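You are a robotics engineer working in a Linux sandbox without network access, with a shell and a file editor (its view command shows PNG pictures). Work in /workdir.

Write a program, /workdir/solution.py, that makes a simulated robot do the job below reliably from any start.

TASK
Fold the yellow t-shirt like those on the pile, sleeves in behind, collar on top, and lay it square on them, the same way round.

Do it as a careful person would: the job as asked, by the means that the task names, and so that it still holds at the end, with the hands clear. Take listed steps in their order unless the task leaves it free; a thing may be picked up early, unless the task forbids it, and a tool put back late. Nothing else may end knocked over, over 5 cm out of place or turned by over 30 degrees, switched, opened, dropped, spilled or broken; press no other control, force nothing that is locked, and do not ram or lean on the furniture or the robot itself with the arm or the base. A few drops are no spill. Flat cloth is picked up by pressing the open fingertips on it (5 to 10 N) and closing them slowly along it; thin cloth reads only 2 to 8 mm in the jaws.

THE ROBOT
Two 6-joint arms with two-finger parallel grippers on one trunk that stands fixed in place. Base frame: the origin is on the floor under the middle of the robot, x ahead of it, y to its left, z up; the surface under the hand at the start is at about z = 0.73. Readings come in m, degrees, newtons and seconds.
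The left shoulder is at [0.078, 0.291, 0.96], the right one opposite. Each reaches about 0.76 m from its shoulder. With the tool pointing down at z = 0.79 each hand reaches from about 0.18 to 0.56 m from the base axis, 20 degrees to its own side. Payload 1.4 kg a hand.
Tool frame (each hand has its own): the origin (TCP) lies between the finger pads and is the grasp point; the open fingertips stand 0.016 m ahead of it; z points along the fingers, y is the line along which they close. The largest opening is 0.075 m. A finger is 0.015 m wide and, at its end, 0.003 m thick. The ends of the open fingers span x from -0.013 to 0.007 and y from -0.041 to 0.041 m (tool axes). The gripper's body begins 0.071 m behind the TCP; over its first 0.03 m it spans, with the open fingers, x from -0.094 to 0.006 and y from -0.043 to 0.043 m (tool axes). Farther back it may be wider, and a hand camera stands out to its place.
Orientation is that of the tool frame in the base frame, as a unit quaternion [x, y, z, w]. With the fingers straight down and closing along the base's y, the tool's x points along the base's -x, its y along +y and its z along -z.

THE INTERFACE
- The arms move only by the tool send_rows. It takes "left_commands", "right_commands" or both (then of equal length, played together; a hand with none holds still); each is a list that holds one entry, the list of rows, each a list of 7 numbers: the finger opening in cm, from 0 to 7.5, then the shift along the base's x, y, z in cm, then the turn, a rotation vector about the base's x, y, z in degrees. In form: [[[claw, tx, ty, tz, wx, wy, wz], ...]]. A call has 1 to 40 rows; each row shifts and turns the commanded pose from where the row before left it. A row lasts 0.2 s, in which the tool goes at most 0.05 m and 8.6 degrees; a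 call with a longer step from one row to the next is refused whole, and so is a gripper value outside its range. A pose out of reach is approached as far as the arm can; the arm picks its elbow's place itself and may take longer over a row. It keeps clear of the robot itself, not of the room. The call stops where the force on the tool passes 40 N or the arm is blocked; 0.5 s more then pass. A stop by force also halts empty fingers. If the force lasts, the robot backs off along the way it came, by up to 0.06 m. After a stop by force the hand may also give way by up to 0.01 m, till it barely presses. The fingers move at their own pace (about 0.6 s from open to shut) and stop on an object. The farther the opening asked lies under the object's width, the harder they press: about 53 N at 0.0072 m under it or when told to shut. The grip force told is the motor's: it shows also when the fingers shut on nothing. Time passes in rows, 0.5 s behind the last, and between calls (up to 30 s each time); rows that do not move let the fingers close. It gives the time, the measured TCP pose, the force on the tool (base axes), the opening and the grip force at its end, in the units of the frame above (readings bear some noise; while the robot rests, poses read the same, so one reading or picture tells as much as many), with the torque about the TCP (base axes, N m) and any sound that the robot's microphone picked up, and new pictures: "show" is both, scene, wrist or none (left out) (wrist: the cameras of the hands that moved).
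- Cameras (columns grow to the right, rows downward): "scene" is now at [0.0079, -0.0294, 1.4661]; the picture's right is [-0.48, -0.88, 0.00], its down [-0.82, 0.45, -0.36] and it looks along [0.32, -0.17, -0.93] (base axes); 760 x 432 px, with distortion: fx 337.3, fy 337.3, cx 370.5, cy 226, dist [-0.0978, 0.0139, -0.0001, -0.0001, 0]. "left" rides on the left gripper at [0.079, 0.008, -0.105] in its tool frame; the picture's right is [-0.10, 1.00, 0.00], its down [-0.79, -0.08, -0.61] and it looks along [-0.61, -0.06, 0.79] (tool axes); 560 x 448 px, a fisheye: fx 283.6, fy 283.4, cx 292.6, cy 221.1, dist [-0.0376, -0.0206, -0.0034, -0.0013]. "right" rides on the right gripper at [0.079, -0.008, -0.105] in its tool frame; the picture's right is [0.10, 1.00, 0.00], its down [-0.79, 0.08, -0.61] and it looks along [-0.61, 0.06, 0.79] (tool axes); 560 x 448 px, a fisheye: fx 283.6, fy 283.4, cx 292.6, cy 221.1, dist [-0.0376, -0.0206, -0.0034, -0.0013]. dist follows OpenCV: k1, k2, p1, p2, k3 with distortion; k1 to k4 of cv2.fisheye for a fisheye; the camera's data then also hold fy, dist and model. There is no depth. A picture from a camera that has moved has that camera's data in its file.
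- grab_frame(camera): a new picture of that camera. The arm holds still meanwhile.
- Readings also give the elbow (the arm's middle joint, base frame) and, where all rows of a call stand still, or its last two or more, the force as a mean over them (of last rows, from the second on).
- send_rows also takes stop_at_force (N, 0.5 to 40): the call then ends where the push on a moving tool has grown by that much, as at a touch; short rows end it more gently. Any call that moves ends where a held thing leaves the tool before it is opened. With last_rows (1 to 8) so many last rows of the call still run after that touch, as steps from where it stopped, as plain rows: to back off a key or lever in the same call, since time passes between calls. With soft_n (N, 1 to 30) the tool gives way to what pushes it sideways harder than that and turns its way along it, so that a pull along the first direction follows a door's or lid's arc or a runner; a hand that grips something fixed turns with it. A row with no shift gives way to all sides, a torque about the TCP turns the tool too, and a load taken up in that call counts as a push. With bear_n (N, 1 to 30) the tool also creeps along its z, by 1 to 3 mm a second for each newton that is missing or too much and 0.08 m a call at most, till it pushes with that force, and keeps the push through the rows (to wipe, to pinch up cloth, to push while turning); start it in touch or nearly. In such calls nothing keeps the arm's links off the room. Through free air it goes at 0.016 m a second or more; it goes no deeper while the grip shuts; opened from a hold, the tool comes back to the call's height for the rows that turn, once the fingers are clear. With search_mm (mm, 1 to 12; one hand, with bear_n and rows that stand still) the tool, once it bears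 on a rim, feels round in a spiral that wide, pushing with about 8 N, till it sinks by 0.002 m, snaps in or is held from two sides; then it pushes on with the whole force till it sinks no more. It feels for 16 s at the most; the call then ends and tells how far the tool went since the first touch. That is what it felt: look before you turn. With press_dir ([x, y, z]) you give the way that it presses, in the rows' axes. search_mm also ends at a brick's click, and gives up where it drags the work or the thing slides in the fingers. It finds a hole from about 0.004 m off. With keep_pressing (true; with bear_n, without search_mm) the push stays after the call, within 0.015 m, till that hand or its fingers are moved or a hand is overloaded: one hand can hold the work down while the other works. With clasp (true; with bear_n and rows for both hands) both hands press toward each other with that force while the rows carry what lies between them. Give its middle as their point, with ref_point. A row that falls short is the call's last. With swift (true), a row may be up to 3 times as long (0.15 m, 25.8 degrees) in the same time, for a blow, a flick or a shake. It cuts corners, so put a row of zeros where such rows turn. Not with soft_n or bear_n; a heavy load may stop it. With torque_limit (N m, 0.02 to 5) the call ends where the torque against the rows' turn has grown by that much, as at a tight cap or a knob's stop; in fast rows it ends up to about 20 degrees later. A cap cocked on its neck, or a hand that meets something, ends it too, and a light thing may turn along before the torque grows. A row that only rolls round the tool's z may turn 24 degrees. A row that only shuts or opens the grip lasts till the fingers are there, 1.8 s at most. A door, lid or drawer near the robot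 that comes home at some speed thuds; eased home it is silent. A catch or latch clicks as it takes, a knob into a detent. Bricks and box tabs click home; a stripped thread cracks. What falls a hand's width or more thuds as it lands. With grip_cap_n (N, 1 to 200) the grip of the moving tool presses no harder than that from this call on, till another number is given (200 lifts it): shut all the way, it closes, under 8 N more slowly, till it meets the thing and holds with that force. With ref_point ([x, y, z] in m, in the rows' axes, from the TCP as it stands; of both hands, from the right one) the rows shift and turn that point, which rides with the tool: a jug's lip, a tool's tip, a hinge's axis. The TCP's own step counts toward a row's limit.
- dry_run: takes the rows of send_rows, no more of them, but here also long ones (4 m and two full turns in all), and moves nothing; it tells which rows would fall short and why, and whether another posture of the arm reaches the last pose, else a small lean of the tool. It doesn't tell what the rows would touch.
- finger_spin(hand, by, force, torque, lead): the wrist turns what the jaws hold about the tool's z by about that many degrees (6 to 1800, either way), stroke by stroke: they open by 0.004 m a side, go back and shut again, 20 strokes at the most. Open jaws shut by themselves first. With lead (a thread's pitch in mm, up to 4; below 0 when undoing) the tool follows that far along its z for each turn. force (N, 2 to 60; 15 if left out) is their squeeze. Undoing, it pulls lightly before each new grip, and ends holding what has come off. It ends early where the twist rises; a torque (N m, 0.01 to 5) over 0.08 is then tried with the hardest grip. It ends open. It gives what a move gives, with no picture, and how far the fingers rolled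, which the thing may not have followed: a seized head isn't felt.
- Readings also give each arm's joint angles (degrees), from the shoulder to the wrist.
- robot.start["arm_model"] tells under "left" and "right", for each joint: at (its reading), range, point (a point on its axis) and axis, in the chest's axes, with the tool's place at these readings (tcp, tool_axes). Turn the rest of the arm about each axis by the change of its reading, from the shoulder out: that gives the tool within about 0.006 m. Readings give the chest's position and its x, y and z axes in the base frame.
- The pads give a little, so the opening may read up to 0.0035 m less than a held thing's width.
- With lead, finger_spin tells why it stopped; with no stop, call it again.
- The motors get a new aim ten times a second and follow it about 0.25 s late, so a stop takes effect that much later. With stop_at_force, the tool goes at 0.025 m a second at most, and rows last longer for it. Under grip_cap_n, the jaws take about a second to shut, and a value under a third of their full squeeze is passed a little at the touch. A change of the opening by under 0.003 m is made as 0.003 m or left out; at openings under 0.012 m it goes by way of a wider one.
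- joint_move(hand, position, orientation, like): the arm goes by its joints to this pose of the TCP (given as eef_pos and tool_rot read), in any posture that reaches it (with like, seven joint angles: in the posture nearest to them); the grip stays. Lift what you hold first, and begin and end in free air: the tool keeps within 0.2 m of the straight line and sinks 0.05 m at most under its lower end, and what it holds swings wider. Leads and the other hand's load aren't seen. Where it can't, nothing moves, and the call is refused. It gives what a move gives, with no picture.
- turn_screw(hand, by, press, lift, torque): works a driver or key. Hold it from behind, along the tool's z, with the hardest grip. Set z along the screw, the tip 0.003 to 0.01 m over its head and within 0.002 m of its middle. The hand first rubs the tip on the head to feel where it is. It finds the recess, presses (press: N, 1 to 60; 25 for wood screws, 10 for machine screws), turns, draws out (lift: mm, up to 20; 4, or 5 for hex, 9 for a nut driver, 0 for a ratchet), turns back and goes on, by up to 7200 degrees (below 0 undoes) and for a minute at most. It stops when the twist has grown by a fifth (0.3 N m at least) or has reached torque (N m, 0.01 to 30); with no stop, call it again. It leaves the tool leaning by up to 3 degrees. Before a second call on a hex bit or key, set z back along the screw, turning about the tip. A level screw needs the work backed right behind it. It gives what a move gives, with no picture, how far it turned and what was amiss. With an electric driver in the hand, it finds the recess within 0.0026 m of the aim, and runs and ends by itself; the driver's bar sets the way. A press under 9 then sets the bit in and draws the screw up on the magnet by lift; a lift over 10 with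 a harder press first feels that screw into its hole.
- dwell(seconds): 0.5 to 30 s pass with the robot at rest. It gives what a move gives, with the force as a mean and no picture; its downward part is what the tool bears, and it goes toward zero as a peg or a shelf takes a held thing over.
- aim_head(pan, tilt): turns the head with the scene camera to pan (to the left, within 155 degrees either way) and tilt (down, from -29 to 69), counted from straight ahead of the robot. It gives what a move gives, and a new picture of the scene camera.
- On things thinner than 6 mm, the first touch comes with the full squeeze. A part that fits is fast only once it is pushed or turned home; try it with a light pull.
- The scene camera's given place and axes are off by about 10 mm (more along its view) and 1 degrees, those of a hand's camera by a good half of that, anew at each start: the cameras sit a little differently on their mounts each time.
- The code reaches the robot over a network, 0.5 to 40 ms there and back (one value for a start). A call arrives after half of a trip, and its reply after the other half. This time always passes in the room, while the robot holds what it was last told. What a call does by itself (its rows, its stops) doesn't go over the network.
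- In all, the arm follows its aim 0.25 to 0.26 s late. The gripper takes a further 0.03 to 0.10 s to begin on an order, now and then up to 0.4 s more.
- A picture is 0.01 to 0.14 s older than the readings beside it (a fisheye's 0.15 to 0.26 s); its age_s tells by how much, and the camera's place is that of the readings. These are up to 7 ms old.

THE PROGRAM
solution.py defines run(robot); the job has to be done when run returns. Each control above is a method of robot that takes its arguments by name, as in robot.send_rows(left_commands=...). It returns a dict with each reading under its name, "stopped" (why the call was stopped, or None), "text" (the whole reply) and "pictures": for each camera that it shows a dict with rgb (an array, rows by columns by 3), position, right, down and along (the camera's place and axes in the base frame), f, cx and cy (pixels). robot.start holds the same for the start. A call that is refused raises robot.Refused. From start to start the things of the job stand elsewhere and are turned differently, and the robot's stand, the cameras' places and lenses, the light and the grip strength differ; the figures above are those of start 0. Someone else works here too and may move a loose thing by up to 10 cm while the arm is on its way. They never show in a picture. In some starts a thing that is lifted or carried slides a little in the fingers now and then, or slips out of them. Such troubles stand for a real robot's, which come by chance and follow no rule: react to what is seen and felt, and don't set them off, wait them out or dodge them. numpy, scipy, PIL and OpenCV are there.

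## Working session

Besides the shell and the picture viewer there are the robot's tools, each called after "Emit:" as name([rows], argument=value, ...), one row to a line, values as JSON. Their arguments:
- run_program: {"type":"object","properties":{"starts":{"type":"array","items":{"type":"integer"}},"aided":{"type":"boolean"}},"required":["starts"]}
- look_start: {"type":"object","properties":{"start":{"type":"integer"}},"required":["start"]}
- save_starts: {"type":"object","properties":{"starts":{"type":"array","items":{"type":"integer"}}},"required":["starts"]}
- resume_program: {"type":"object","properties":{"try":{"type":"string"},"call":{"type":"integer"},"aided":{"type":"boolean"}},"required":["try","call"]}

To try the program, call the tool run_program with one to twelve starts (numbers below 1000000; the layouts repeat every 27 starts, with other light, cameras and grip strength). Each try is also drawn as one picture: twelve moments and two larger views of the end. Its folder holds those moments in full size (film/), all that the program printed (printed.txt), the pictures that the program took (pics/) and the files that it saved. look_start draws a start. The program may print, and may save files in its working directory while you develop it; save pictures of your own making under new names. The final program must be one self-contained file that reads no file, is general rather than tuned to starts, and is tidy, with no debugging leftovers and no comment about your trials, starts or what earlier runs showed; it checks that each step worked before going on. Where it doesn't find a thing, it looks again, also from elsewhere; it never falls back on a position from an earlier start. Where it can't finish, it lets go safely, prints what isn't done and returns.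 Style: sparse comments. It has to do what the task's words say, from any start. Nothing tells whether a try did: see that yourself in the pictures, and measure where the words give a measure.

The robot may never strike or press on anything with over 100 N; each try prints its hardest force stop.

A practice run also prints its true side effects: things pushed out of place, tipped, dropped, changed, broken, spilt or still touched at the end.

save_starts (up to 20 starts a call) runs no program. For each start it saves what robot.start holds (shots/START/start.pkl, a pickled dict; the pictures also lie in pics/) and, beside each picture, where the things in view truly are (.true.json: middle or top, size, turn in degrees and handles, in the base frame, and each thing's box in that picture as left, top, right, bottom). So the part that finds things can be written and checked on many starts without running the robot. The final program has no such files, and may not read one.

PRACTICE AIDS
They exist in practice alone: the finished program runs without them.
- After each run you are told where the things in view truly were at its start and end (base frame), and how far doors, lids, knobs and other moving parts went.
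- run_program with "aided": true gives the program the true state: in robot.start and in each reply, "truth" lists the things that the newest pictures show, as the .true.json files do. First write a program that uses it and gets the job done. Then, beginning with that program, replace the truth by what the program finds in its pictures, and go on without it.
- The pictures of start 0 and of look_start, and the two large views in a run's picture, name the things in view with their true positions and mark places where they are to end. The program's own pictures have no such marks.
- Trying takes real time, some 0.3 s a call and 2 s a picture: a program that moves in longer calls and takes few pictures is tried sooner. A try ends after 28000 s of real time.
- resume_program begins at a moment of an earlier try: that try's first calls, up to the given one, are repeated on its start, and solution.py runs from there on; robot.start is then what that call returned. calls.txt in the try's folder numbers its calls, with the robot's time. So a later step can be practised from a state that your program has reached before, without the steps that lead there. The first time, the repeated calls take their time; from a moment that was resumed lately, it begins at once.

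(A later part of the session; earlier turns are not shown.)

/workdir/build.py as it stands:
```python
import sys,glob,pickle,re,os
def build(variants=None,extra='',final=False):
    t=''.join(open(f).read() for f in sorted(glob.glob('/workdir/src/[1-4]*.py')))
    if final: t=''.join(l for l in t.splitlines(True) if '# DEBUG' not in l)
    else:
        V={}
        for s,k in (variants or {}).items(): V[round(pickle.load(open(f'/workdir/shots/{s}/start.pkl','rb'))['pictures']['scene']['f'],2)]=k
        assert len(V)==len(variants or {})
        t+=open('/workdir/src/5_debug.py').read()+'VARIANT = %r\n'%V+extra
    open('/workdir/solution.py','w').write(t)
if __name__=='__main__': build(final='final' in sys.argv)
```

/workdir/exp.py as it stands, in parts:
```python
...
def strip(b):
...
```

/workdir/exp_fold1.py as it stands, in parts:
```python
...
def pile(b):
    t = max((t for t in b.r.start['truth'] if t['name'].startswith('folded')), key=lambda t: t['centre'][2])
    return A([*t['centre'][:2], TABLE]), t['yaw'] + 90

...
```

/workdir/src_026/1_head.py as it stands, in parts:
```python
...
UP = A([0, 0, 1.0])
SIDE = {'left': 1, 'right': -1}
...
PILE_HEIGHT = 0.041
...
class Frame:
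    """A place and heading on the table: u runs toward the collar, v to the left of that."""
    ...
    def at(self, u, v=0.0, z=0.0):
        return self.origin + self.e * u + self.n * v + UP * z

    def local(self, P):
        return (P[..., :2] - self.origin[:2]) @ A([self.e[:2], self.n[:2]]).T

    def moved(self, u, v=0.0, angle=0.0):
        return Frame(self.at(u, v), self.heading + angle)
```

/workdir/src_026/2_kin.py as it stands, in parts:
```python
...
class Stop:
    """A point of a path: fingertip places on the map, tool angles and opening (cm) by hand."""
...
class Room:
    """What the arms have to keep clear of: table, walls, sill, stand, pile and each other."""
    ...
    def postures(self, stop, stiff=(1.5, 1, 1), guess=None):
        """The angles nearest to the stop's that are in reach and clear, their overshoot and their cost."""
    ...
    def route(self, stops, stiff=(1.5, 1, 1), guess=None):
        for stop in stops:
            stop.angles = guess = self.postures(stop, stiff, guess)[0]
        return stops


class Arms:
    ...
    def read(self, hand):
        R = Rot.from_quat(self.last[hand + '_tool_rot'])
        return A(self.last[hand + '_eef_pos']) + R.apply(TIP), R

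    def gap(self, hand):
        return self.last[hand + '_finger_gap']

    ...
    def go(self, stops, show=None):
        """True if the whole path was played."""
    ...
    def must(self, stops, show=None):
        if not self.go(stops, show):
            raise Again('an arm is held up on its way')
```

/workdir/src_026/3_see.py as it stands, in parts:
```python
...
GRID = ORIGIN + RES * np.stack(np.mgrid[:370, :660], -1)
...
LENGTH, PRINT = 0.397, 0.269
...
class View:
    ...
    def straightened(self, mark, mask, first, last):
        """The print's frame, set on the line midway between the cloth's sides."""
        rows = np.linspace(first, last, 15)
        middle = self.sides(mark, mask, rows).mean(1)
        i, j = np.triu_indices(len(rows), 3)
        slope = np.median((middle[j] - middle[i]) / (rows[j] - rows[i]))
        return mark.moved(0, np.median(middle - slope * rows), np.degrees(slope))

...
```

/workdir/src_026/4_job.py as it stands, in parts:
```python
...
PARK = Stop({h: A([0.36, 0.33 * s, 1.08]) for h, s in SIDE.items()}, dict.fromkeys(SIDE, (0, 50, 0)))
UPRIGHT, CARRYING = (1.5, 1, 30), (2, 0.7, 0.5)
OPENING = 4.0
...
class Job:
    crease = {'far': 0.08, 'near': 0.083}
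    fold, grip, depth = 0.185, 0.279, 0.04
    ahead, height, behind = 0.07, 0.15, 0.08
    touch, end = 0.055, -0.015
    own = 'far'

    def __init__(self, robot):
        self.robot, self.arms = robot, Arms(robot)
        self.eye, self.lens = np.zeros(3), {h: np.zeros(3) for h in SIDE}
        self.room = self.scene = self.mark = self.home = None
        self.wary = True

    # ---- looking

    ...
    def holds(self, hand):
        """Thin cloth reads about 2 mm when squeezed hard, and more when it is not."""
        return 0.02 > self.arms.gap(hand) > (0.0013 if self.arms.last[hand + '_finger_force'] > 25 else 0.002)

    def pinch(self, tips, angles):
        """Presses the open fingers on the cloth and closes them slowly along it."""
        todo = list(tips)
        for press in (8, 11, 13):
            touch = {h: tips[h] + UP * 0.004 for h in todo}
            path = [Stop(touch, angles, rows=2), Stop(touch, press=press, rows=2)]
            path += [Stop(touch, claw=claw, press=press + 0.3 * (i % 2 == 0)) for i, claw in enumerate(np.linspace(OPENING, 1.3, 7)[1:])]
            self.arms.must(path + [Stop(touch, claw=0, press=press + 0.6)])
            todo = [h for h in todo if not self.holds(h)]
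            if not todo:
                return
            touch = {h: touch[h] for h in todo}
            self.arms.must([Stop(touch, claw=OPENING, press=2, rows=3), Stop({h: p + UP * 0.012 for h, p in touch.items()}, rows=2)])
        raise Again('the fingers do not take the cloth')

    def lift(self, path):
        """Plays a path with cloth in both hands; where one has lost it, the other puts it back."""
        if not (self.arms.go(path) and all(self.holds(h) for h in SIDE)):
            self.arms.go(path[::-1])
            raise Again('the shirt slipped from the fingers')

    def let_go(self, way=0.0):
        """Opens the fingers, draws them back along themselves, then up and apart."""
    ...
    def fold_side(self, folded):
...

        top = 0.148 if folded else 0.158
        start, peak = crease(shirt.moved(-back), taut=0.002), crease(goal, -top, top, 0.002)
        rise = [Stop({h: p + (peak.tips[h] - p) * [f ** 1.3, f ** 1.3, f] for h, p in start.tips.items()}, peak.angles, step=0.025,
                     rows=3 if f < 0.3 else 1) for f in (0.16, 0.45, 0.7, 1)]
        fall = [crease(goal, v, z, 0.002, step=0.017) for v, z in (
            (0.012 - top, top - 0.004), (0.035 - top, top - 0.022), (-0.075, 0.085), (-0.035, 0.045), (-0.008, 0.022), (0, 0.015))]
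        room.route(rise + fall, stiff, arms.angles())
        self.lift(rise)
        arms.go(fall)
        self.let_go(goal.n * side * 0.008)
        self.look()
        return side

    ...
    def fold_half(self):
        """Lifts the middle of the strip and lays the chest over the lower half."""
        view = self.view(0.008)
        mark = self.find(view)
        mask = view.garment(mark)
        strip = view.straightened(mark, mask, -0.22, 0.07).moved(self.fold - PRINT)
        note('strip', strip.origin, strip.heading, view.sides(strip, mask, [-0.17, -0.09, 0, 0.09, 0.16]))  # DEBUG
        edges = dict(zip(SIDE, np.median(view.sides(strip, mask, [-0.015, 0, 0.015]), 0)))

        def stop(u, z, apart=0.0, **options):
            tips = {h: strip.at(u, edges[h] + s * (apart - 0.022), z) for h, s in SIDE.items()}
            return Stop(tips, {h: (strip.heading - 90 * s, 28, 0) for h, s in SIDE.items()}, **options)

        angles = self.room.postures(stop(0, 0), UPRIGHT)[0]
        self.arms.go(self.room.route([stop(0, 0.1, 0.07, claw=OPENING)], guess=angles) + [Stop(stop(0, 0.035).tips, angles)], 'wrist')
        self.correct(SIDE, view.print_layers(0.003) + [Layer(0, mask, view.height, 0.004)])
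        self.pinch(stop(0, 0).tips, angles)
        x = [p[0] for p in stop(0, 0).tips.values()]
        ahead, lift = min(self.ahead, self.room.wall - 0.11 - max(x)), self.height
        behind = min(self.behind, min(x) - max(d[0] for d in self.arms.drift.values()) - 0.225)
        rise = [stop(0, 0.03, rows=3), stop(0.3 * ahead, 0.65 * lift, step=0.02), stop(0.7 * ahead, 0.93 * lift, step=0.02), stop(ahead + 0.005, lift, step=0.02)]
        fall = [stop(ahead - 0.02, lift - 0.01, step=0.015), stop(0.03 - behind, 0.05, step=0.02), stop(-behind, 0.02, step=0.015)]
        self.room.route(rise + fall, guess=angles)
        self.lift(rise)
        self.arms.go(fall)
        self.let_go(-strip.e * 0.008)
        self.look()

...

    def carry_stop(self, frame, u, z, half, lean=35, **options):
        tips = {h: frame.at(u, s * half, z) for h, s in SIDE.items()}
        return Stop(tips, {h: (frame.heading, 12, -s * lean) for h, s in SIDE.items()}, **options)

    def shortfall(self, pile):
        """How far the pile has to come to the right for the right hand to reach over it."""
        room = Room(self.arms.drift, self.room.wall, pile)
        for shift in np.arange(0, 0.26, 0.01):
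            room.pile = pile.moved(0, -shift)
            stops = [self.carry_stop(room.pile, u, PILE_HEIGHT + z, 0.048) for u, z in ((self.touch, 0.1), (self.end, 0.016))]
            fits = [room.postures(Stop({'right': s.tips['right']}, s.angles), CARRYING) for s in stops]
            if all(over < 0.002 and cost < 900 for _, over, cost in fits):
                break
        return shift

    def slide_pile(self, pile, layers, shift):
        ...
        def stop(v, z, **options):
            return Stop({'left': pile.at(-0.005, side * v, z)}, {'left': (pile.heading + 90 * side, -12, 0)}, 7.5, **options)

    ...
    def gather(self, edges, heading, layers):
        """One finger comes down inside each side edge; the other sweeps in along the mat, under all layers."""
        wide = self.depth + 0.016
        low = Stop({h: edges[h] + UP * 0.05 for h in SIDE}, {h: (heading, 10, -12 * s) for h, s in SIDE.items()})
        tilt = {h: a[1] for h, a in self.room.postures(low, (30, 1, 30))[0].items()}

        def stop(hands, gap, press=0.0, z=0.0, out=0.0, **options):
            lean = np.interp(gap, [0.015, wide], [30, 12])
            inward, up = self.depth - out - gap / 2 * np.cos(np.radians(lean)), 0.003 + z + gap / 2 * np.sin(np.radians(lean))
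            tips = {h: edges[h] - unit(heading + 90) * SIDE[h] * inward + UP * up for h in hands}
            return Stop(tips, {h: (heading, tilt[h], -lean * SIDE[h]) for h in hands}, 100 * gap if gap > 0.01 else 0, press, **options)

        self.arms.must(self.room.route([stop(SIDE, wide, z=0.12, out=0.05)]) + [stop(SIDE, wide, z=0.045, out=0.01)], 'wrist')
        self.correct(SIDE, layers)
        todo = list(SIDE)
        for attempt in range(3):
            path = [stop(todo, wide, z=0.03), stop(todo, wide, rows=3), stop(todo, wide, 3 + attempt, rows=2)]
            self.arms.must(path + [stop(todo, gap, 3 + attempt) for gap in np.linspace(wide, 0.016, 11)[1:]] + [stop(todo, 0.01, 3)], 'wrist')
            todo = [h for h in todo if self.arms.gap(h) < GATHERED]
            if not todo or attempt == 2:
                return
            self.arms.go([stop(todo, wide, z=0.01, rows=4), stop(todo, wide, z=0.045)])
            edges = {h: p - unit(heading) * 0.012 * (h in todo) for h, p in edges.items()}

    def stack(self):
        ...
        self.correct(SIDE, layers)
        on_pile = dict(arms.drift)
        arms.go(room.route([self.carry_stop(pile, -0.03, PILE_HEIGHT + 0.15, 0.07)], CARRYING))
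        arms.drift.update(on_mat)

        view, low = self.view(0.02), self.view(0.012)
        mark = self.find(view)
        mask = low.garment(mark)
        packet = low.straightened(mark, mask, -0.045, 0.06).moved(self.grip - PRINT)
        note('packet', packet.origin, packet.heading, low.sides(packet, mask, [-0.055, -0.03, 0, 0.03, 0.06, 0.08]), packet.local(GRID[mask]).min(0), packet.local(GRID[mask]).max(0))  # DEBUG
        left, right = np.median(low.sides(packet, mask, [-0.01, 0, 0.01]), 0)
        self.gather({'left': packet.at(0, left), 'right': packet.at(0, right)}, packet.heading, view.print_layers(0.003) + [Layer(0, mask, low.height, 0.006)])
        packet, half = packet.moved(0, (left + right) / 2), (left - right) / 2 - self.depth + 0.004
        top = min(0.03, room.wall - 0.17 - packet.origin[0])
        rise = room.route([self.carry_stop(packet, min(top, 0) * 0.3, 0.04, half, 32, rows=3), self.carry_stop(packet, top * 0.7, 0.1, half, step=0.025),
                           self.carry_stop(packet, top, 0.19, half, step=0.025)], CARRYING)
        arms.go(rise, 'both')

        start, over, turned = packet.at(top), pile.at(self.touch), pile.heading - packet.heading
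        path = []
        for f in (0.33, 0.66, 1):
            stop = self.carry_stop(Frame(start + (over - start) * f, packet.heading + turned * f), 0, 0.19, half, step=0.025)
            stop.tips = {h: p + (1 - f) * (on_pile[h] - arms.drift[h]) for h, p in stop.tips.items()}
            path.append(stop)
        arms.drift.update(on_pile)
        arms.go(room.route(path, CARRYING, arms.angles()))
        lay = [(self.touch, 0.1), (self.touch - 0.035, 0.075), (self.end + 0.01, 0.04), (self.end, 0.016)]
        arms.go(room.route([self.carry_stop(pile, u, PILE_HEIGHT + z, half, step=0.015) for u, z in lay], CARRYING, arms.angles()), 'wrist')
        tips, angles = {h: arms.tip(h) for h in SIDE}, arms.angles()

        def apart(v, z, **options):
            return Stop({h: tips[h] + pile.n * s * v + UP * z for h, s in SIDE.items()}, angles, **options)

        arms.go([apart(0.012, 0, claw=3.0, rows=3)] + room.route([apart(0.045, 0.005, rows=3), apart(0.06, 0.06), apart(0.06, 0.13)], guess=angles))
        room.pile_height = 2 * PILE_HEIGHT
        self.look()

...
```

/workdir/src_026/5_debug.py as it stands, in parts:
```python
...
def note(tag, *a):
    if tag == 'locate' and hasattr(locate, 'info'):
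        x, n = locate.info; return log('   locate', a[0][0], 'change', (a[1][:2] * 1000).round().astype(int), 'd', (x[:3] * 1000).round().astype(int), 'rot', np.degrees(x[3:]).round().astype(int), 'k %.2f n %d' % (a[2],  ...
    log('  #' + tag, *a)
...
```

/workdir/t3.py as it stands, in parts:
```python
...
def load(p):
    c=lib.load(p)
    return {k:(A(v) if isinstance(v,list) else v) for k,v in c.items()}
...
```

View /workdir/v/a.png

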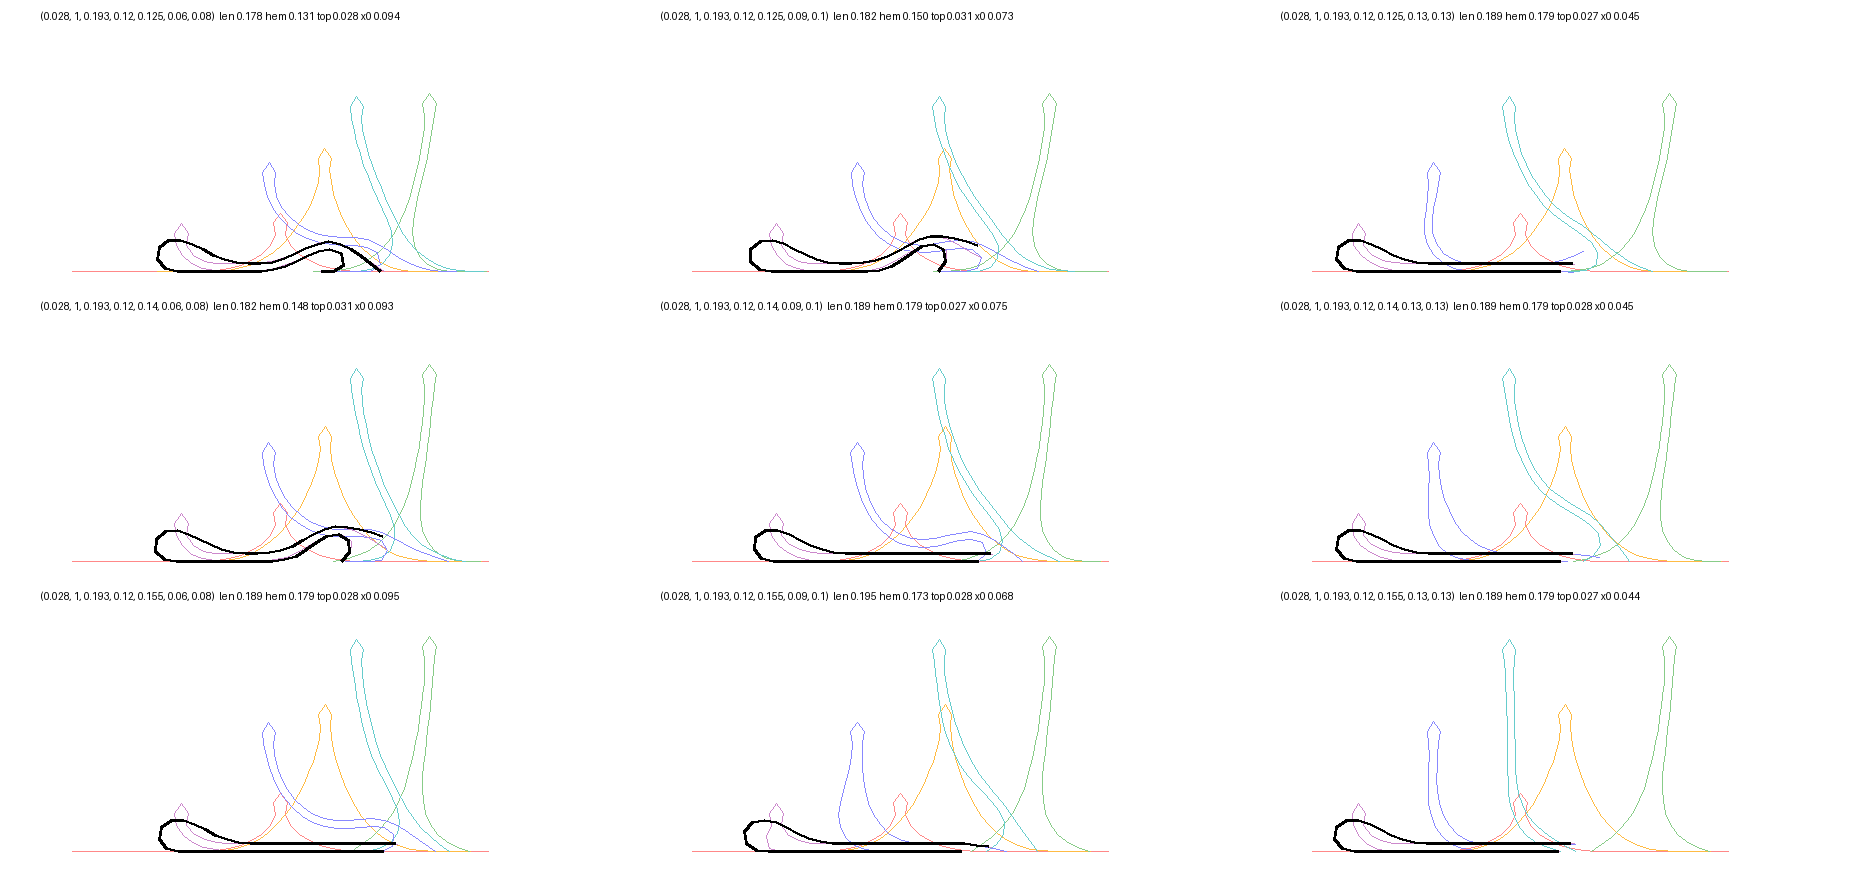

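```bash
cd /workdir && cat t13.py | head -30; cat > t14.py <<'E'
import pickle,json,glob,numpy as np,sys
import solution as S
from solution import *
def layout(n):
    T=[]
    for f in glob.glob(f'shots/{n}/**/*.true.json',recursive=True): 
        j=json.load(open(f)); T+=j if isinstance(j,list) else j.get('things',[])
    p=sorted([t for t in T if t['name'].startswith('folded')],key=lambda q:-q['centre'][2]); s=[t for t in T if t['name']=='yellow t-shirt']
    return p,s,T
if __name__=='__main__':
    for n in range(27):
        p,s,T=layout(n); print(n,[(q['centre'],q['yaw']+90) for q in p[:1]],s[0]['neck'] if s else '')
E
python3 t14.py; for s in 3 10 24 19 16 12 8 7 6 20 5 14; do echo $s $(grep '#pile' runs/026_start$s/log.txt); done
```

```text
import glob,json,numpy as np,lib,solution as S,os
def cam(p):
    c=lib.load(p[:-4])
    for k in ('position','right','down','along'): c[k]=np.array(c[k])
    return c
class R:
    def aim_head(s,**k): pass
os.chdir('/tmp')
for p in sorted(glob.glob('/workdir/runs/025_start*/pics/002_scene.png')):
    s=p.split('start')[1].split('/')[0]
    import pickle; r=R(); r.start=pickle.load(open(f'/workdir/shots/{s}/start.pkl','rb'))
    j=S.Job(r); j.scene=cam(p); j.look=lambda:None; j.survey()
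    T=[t for f in glob.glob(f'/workdir/shots/{s}/pics/*scene.true.json') for t in json.load(open(f))['things']]
    t=sorted([t for t in T if t['name'].startswith('folded')],key=lambda t:-t['centre'][2])[0]; sh=[t for t in T if t['name']=='yellow t-shirt'][0]
    v=j.view(0.003); F=v.flat_shirt(j.find(v))[0]; off=F.at(0.384)-sh['neck']; o=np.array(sh['own_corners']); hd=S.heading_of(o[0]-o[1])-90
    P=S.Frame(t['centre'],t['yaw']+90); d=np.radians(F.heading-hd); rel=j.home.origin-F.at(0.384); rel=S.Rot.from_rotvec([0,0,-d]).apply(rel)+sh['neck']
    print(s,'map off',off[:2].round(3),'%.1f'%np.degrees(d),'pile err',P.local(rel).round(3),'%.1f'%(j.home.heading-np.degrees(d)-P.heading),'wall %.3f'%(j.room.wall-off[0]))
0 [([0.483, 0.358, 0.76], 16.0)] [0.596, -0.033, 0.732]
1 [([0.499, 0.364, 0.76], -27.0)] [0.653, -0.116, 0.732]
2 [([0.348, 0.448, 0.76], 7.0)] [0.602, 0.053, 0.732]
3 [([0.376, 0.347, 0.76], 5.0)] [0.583, -0.056, 0.732]
4 [([0.351, 0.29, 0.76], 8.0)] [0.581, -0.091, 0.732]
5 [([0.356, 0.284, 0.76], -13.0)] [0.562, -0.113, 0.732]
6 [([0.408, 0.45, 0.76], 6.0)] [0.562, 0.017, 0.732]
7 [([0.512, 0.317, 0.76], -14.0)] [0.671, -0.051, 0.732]
8 [([0.388, 0.383, 0.76], 23.0)] [0.605, 0.031, 0.732]
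9 [([0.529, 0.25, 0.76], 16.0)] [0.633, -0.071, 0.732]
10 [([0.394, 0.407, 0.76], -6.0)] [0.591, -0.024, 0.732]
11 [([0.422, 0.313, 0.76], 15.0)] [0.562, -0.045, 0.732]
12 [([0.414, 0.509, 0.76], -20.0)] [0.586, 0.061, 0.732]
13 [([0.394, 0.434, 0.76], -31.0)] [0.561, -0.048, 0.732]
14 [([0.381, 0.391, 0.76], -25.0)] [0.565, -0.051, 0.732]
15 [([0.364, 0.475, 0.76], 2.0)] [0.641, 0.086, 0.732]
16 [([0.321, 0.321, 0.76], 8.0)] [0.646, -0.047, 0.732]
17 [([0.493, 0.47, 0.76], -10.0)] [0.652, 0.079, 0.732]
18 [([0.346, 0.38, 0.76], 16.0)] [0.642, -0.003, 0.732]
19 [([0.468, 0.353, 0.76], 6.0)] [0.589, 0.017, 0.732]
20 [([0.316, 0.335, 0.76], 11.0)] [0.585, -0.063, 0.732]
21 [([0.376, 0.265, 0.76], 27.0)] [0.576, -0.154, 0.732]
22 [([0.511, 0.274, 0.76], 32.0)] [0.673, -0.144, 0.732]
23 [([0.396, 0.335, 0.76], -2.0)] [0.603, -0.052, 0.732]
24 [([0.551, 0.469, 0.76], 2.0)] [0.602, 0.037, 0.732]
25 [([0.331, 0.464, 0.76], -12.0)] [0.571, 0.061, 0.732]
26 [([0.273, 0.429, 0.76], 7.0)] [0.586, -0.013, 0.732]
3 #pile [0.369,0.354,0.73] 4.942 0.000
10 #pile [0.389,0.4,0.73] -8.565 0.000
24 #pile [0.562,0.462,0.73] 1.307 0.200 #pile [0.592,0.282,0.73] 14.691 0.250
19 #pile [0.464,0.345,0.73] 5.846 0.010 #pile [0.465,0.323,0.73] 3.749 0.000
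16 #pile [0.331,0.331,0.73] 7.037 0.000
12 #pile [0.415,0.489,0.73] -23.602 0.080 #pile [0.377,0.416,0.73] -28.280 0.000
8 #pile [0.38,0.389,0.73] 23.106 0.000
7 #pile [0.492,0.322,0.73] -15.425 0.000
6 #pile [0.398,0.449,0.73] 5.042 0.070 #pile [0.397,0.377,0.73] 3.628 0.000
20 #pile [0.323,0.346,0.73] 10.505 0.000
5 #pile [0.352,0.255,0.73] -13.410 0.000
14 #pile [0.41,0.396,0.73] -26.843 0.000
```

```bash
cd /workdir && python3 - <<'E'
import re
p='src/4_job.py'; t=open(p).read()
def sub(a,b):
    global t
    assert t.count(a)==1,a
    t=t.replace(a,b)
sub('''    crease = {'far': 0.08, 'near': 0.083}
    fold, grip, depth = 0.185, 0.279, 0.04
    ahead, height, behind = 0.07, 0.15, 0.08
    touch, end = 0.055, -0.015
    own = 'far'
''','''    crease = {'far': 0.074, 'near': 0.087}
    fold, grip, depth = 0.18, 0.135, 0.04
    ahead, height, level, behind = 0.11, 0.15, 0.12, 0.12
    inset, opening, press = 0.013, 5.5, 8
    lay = ((-0.09, 0.15), (-0.065, 0.11), (-0.035, 0.07), (-0.01, 0.035), (0, 0.016))
    own = 'near'
''')
sub('''    def pinch(self, tips, angles):
        """Presses the open fingers on the cloth and closes them slowly along it."""
        todo = list(tips)
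        for press in (8, 11, 13):
            touch = {h: tips[h] + UP * 0.004 for h in todo}
            path = [Stop(touch, angles, rows=2), Stop(touch, press=press, rows=2)]
            path += [Stop(touch, claw=claw, press=press + 0.3 * (i % 2 == 0)) for i, claw in enumerate(np.linspace(OPENING, 1.3, 7)[1:])]
            self.arms.must(path + [Stop(touch, claw=0, press=press + 0.6)])
            todo = [h for h in todo if not self.holds(h)]
            if not todo:
                return
            touch = {h: touch[h] for h in todo}
            self.arms.must([Stop(touch, claw=OPENING, press=2, rows=3), Stop({h: p + UP * 0.012 for h, p in touch.items()}, rows=2)])
''','''    def pinch(self, tips, angles, opening=OPENING, wanted=0.0, first=8):
        """Presses the open fingers on the cloth and closes them slowly along it."""
        todo = list(tips)
        for press in (first, 11, 13):
            touch = {h: tips[h] + UP * 0.004 for h in todo}
            path = [Stop(touch, angles, rows=2), Stop(touch, press=press, rows=2)]
            path += [Stop(touch, claw=claw, press=press + 0.3 * (i % 2 == 0)) for i, claw in enumerate(np.arange(opening - 0.45, 1.2, -0.45))]
            self.arms.must(path + [Stop(touch, claw=0, press=press + 0.6)])
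            todo = [h for h in todo if not self.holds(h) or self.arms.gap(h) < wanted and press < 13]
            if not todo:
                return
            touch = {h: touch[h] for h in todo}
            self.arms.must([Stop(touch, claw=opening, press=2, rows=3), Stop({h: p + UP * 0.012 for h, p in touch.items()}, rows=2)])
''')
sub("edges[h] + s * (apart - 0.022)","edges[h] + s * (apart - self.inset)")
sub("stop(0, 0.1, 0.07, claw=OPENING)","stop(0, 0.1, 0.07, claw=self.opening)")
sub("self.pinch(stop(0, 0).tips, angles)","self.pinch(stop(0, 0).tips, angles, self.opening, 0.0052, self.press)")
sub('''stop(ahead + 0.005, lift, step=0.02)]
        fall = [stop(ahead - 0.02, lift - 0.01, step=0.015), stop(0.03 - behind, 0.05, step=0.02), stop(-behind, 0.02, step=0.015)]
''','''stop(ahead, lift, step=0.02)]
        turning = max(ahead - self.level, 0.08 - behind)
        fall = [stop(turning, lift - 0.003, step=0.018), stop((turning - behind) / 2, 0.57 * lift, step=0.018), stop(-behind, 0.02, step=0.018)]
        note('half', ahead, turning, behind)  # DEBUG
''')
sub("        self.lift(rise)\n        self.arms.go(fall)\n        self.let_go(-strip.e * 0.008)","        self.lift(rise)\n        self.arms.go(fall[:1], 'both')  # DEBUG\n        fall = fall[1:]  # DEBUG\n        self.arms.go(fall)\n        self.let_go(-strip.e * 0.008)")
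sub('''    def carry_stop(self, frame, u, z, half, lean=35, **options):
        tips = {h: frame.at(u, s * half, z) for h, s in SIDE.items()}
        return Stop(tips, {h: (frame.heading, 12, -s * lean) for h, s in SIDE.items()}, **options)
''','''    def carry_stop(self, frame, u, z, half, lean=35, **options):
        tips = {h: frame.at(u, s * half, z) for h, s in SIDE.items()}
        return Stop(tips, {h: (frame.heading, self.tilt[h], -s * lean) for h, s in SIDE.items()}, **options)

    def laying(self, pile, half, **options):
        return [self.carry_stop(pile, self.grip - 0.103 + u, PILE_HEIGHT + z, half, **options) for u, z in self.lay]
''')
sub('''        room = Room(self.arms.drift, self.room.wall, pile)
        for shift in np.arange(0, 0.26, 0.01):
            room.pile = pile.moved(0, -shift)
            stops = [self.carry_stop(room.pile, u, PILE_HEIGHT + z, 0.048) for u, z in ((self.touch, 0.1), (self.end, 0.016))]
            fits = [room.postures(Stop({'right': s.tips['right']}, s.angles), CARRYING) for s in stops]
            if all(over < 0.002 and cost < 900 for _, over, cost in fits):
                break
        return shift
''','''        room, self.tilt = Room(self.arms.drift, self.room.wall, pile), dict.fromkeys(SIDE, 12)
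        for shift in np.arange(0, 0.26, 0.01):
            room.pile = pile.moved(0, -shift)
            angles, over, cost = room.postures(self.laying(room.pile, 0.05)[-1], (6, 1, 0.7))
            if over < 0.002 and angles['right'][2] < self.most and angles['right'][1] < 32:
                break
        self.tilt = {h: a[1] for h, a in angles.items()}
        note('reach', angles, cost)  # DEBUG
        return shift
''')
sub("    own = 'near'\n","    own, most = 'near', 60\n")
sub("{h: (heading, 10, -12 * s) for h, s in SIDE.items()})","{h: (heading, self.tilt[h], -12 * s) for h, s in SIDE.items()})")
sub("        tilt = {h: a[1] for h, a in self.room.postures(low, (30, 1, 30))[0].items()}\n","        tilt = self.tilt = {h: a[1] for h, a in self.room.postures(low, (30, 1, 30))[0].items()}\n")
sub("UPRIGHT, CARRYING = (1.5, 1, 30), (2, 0.7, 0.5)","UPRIGHT, CARRYING = (1.5, 1, 30), (4, 3, 0.5)")
sub('''        packet = low.straightened(mark, mask, -0.045, 0.06).moved(self.grip - PRINT)
''','''        packet = low.straightened(mark, mask, -0.045, 0.06)
        u, v = packet.local(GRID[mask]).T
        packet = packet.moved((u[abs(v) < 0.06].min() + u.max()) / 2 - 0.1 + self.grip)
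''')
sub("top = min(0.03, room.wall - 0.17 - packet.origin[0])","top = min(-0.03, room.wall - 0.17 - packet.origin[0])")
sub("pile.at(self.touch)","pile.at(self.grip - 0.103 + self.lay[0][0])")
sub('''        lay = [(self.touch, 0.1), (self.touch - 0.035, 0.075), (self.end + 0.01, 0.04), (self.end, 0.016)]
        arms.go(room.route([self.carry_stop(pile, u, PILE_HEIGHT + z, half, step=0.015) for u, z in lay], CARRYING, arms.angles()), 'wrist')
''','''        arms.go(room.route(self.laying(pile, half, step=0.015), CARRYING, arms.angles()), 'wrist')
''')
open(p,'w').write(t)
E
cat > b.py <<'E'
from build import build
X=dict(own='far',crease={'far':0.083,'near':0.076})
P1=dict(inset=0.012,opening=5.5); P2=dict(inset=0.022,opening=6.5); P3=dict(inset=0.012,opening=4.0,press=11)
M=dict(grip=0.112,lay=((-0.04,0.15),(-0.03,0.1),(-0.012,0.05),(0,0.016)))
build(variants={3:{**X,**P1},16:{**X,**P2,**M},10:{**X,**P3},19:{**X,**P1,**M},
 8:P2,7:{**P3,**M},20:P1,5:{**P2,**M},14:P3,4:{**P1,**M},21:P2,13:{**P3,**M}})
E
python3 b.py && python3 fake.py 14 3 && cat > t15.py <<'E'
from t14 import *
class R: pass
for n in range(27):
    p,s,T=layout(n); r=R(); r.start=pickle.load(open(f'shots/{n}/start.pkl','rb')); j=Job(r); S.note=lambda *a:print(a[1:],end=' ')
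    P=Frame(p[0]['centre'],p[0]['yaw']+90); wall=0.642 if max(s[0]['neck'][0],P.origin[0]+0.1)<0.61 else 0.692 if max(s[0]['neck'][0],P.origin[0]+0.1)<0.655 else 0.744
    j.room=Room(j.arms.drift,wall,P); print(n,end=' '); print(j.shortfall(P))
E
cd /tmp && PYTHONPATH=/workdir python3 - <<'E'
import os; os.chdir('/workdir'); exec(open('t15.py').read())
E
rm -f /workdir/log.txt
```

```text
14
cpu 4.5
look_stack       r5 t99.2 | l 0.360 0.33
  #lens l[0.0,0.0,0.0] r[0.0,0.0,0.0]
  #side 1 right [0.208,-0.052,0.73] 1.179 [0.21,0.0,0.73] 0.000 n0.030 f0.350 0
  #side -1 left [0.228,0.028,0.73] -2.540 [0.228,0.02,0.73] -2.540 n0.028 f0.350 0
  #strip [0.417,0.011,0.73] -2.795 [[0.077,-0.083],[0.083,-0.085],[0.09,-0.087],[0.09,-0.091],[0.091,-0.097]]
  #half 0.110 -0.010 0.120
  #reach l[-26.699,13.997,-29.708] r[-26.743,12.719,53.917] 97.546
  #pile [0.41,0.396,0.73] -26.736 0.000
  #packet [0.365,0.012,0.73] -1.091 [[0.091,-0.093],[0.095,-0.095],[0.098,-0.098],[0.098,-0.098],[0.073,-0.091],[0.0,0.0]] [-0.142,-0.098] [0.072,0.098]
3
cpu 5.3
look_stack       r10 t98.8 | l 0.360 0.3
  #lens l[0.0,0.0,0.0] r[0.0,0.0,0.0]
  #side 1 left [0.195,-0.061,0.73] 2.127 [0.185,0.0,0.73] 0.000 n0.044 f0.333 0
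  #side -1 right [0.212,0.025,0.73] -1.152 [0.197,0.017,0.73] -1.152 n0.041 f0.330 0.015
  #strip [0.405,0.01,0.73] -0.525 [[0.083,-0.083],[0.086,-0.086],[0.092,-0.092],[0.093,-0.095],[0.094,-0.09]]
  #half 0.110 -0.010 0.120
  #reach l[4.529,12.0,-35.0] r[4.398,19.215,49.227] 75.998
  #pile [0.368,0.354,0.73] 4.529 0.000
  #packet [0.349,0.01,0.73] 1.055 [[0.091,-0.093],[0.094,-0.094],[0.098,-0.098],[0.101,-0.097],[0.069,-0.095],[0.0,0.0]] [-0.144,-0.099] [0.074,0.101]Traceback (most recent call last):
  File "<stdin>", line 1, in <module>
  File "<string>", line 1, in <module>
  File "/workdir/t14.py", line 2, in <module>
    import solution as S
  File "/workdir/solution.py", line 2, in <module>
    import cv2
ModuleNotFoundError: No module named 'cv2'
```

```bash
cd /workdir && sed -i 's/S.note=lambda \*a:print(a\[1:\],end=" ")//; s/print(a\[1:\],end=/print(S._fmt({h:v.round() for h,v in a[1].items()}),end=/' t15.py && python3 t15.py; rm -f log.txt
```

```text
0 l[16.0,24.0,-79.0] r[14.0,56.0,80.0] 0.25
1 l[-26.0,41.0,-27.0] r[-27.0,16.0,59.0] 0.01
2 l[7.0,12.0,-35.0] r[7.0,26.0,59.0] 0.05
3 l[5.0,12.0,-35.0] r[5.0,19.0,49.0] 0.0
4 l[8.0,12.0,-35.0] r[8.0,12.0,35.0] 0.0
5 l[-13.0,12.0,-35.0] r[-13.0,12.0,35.0] 0.0
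6 l[6.0,12.0,-35.0] r[6.0,29.0,59.0] 0.09
7 l[-14.0,15.0,-27.0] r[-14.0,19.0,54.0] 0.0
8 l[23.0,12.0,-35.0] r[23.0,32.0,51.0] 0.12
9 l[17.0,26.0,-78.0] r[29.0,47.0,-55.0] 0.25
10 l[-6.0,12.0,-35.0] r[-6.0,21.0,60.0] 0.01
11 l[15.0,12.0,-35.0] r[15.0,29.0,53.0] 0.0
12 l[-20.0,16.0,-33.0] r[-20.0,15.0,57.0] 0.1
13 l[-31.0,17.0,-29.0] r[-31.0,11.0,57.0] 0.02
14 l[-25.0,23.0,-40.0] r[-25.0,13.0,48.0] 0.0
15 l[2.0,12.0,-35.0] r[2.0,23.0,58.0] 0.08
16 l[8.0,12.0,-35.0] r[8.0,12.0,35.0] 0.0
17 l[-10.0,22.0,-32.0] r[-10.0,21.0,57.0] 0.13
18 l[16.0,12.0,-33.0] r[16.0,29.0,57.0] 0.0
19 l[6.0,17.0,-37.0] r[6.0,28.0,58.0] 0.02
20 l[11.0,12.0,-34.0] r[11.0,16.0,42.0] 0.0
21 l[27.0,12.0,-35.0] r[27.0,24.0,44.0] 0.0
22 l[32.0,22.0,-70.0] r[26.0,66.0,77.0] 0.25
23 l[-2.0,12.0,-35.0] r[-2.0,17.0,46.0] 0.0
24 l[2.0,42.0,-37.0] r[2.0,45.0,36.0] 0.25
25 l[-12.0,12.0,-35.0] r[-12.0,16.0,58.0] 0.03
26 l[7.0,12.0,-30.0] r[7.0,21.0,57.0] 0.0
```

```bash
cd /workdir && sed -i 's/ 8:P2,/ 18:P2,/' b.py && sed -i "s/own, most = 'near', 60/own, most = 'near', 64/" src/4_job.py && python3 b.py
```

```text
(no output)
```

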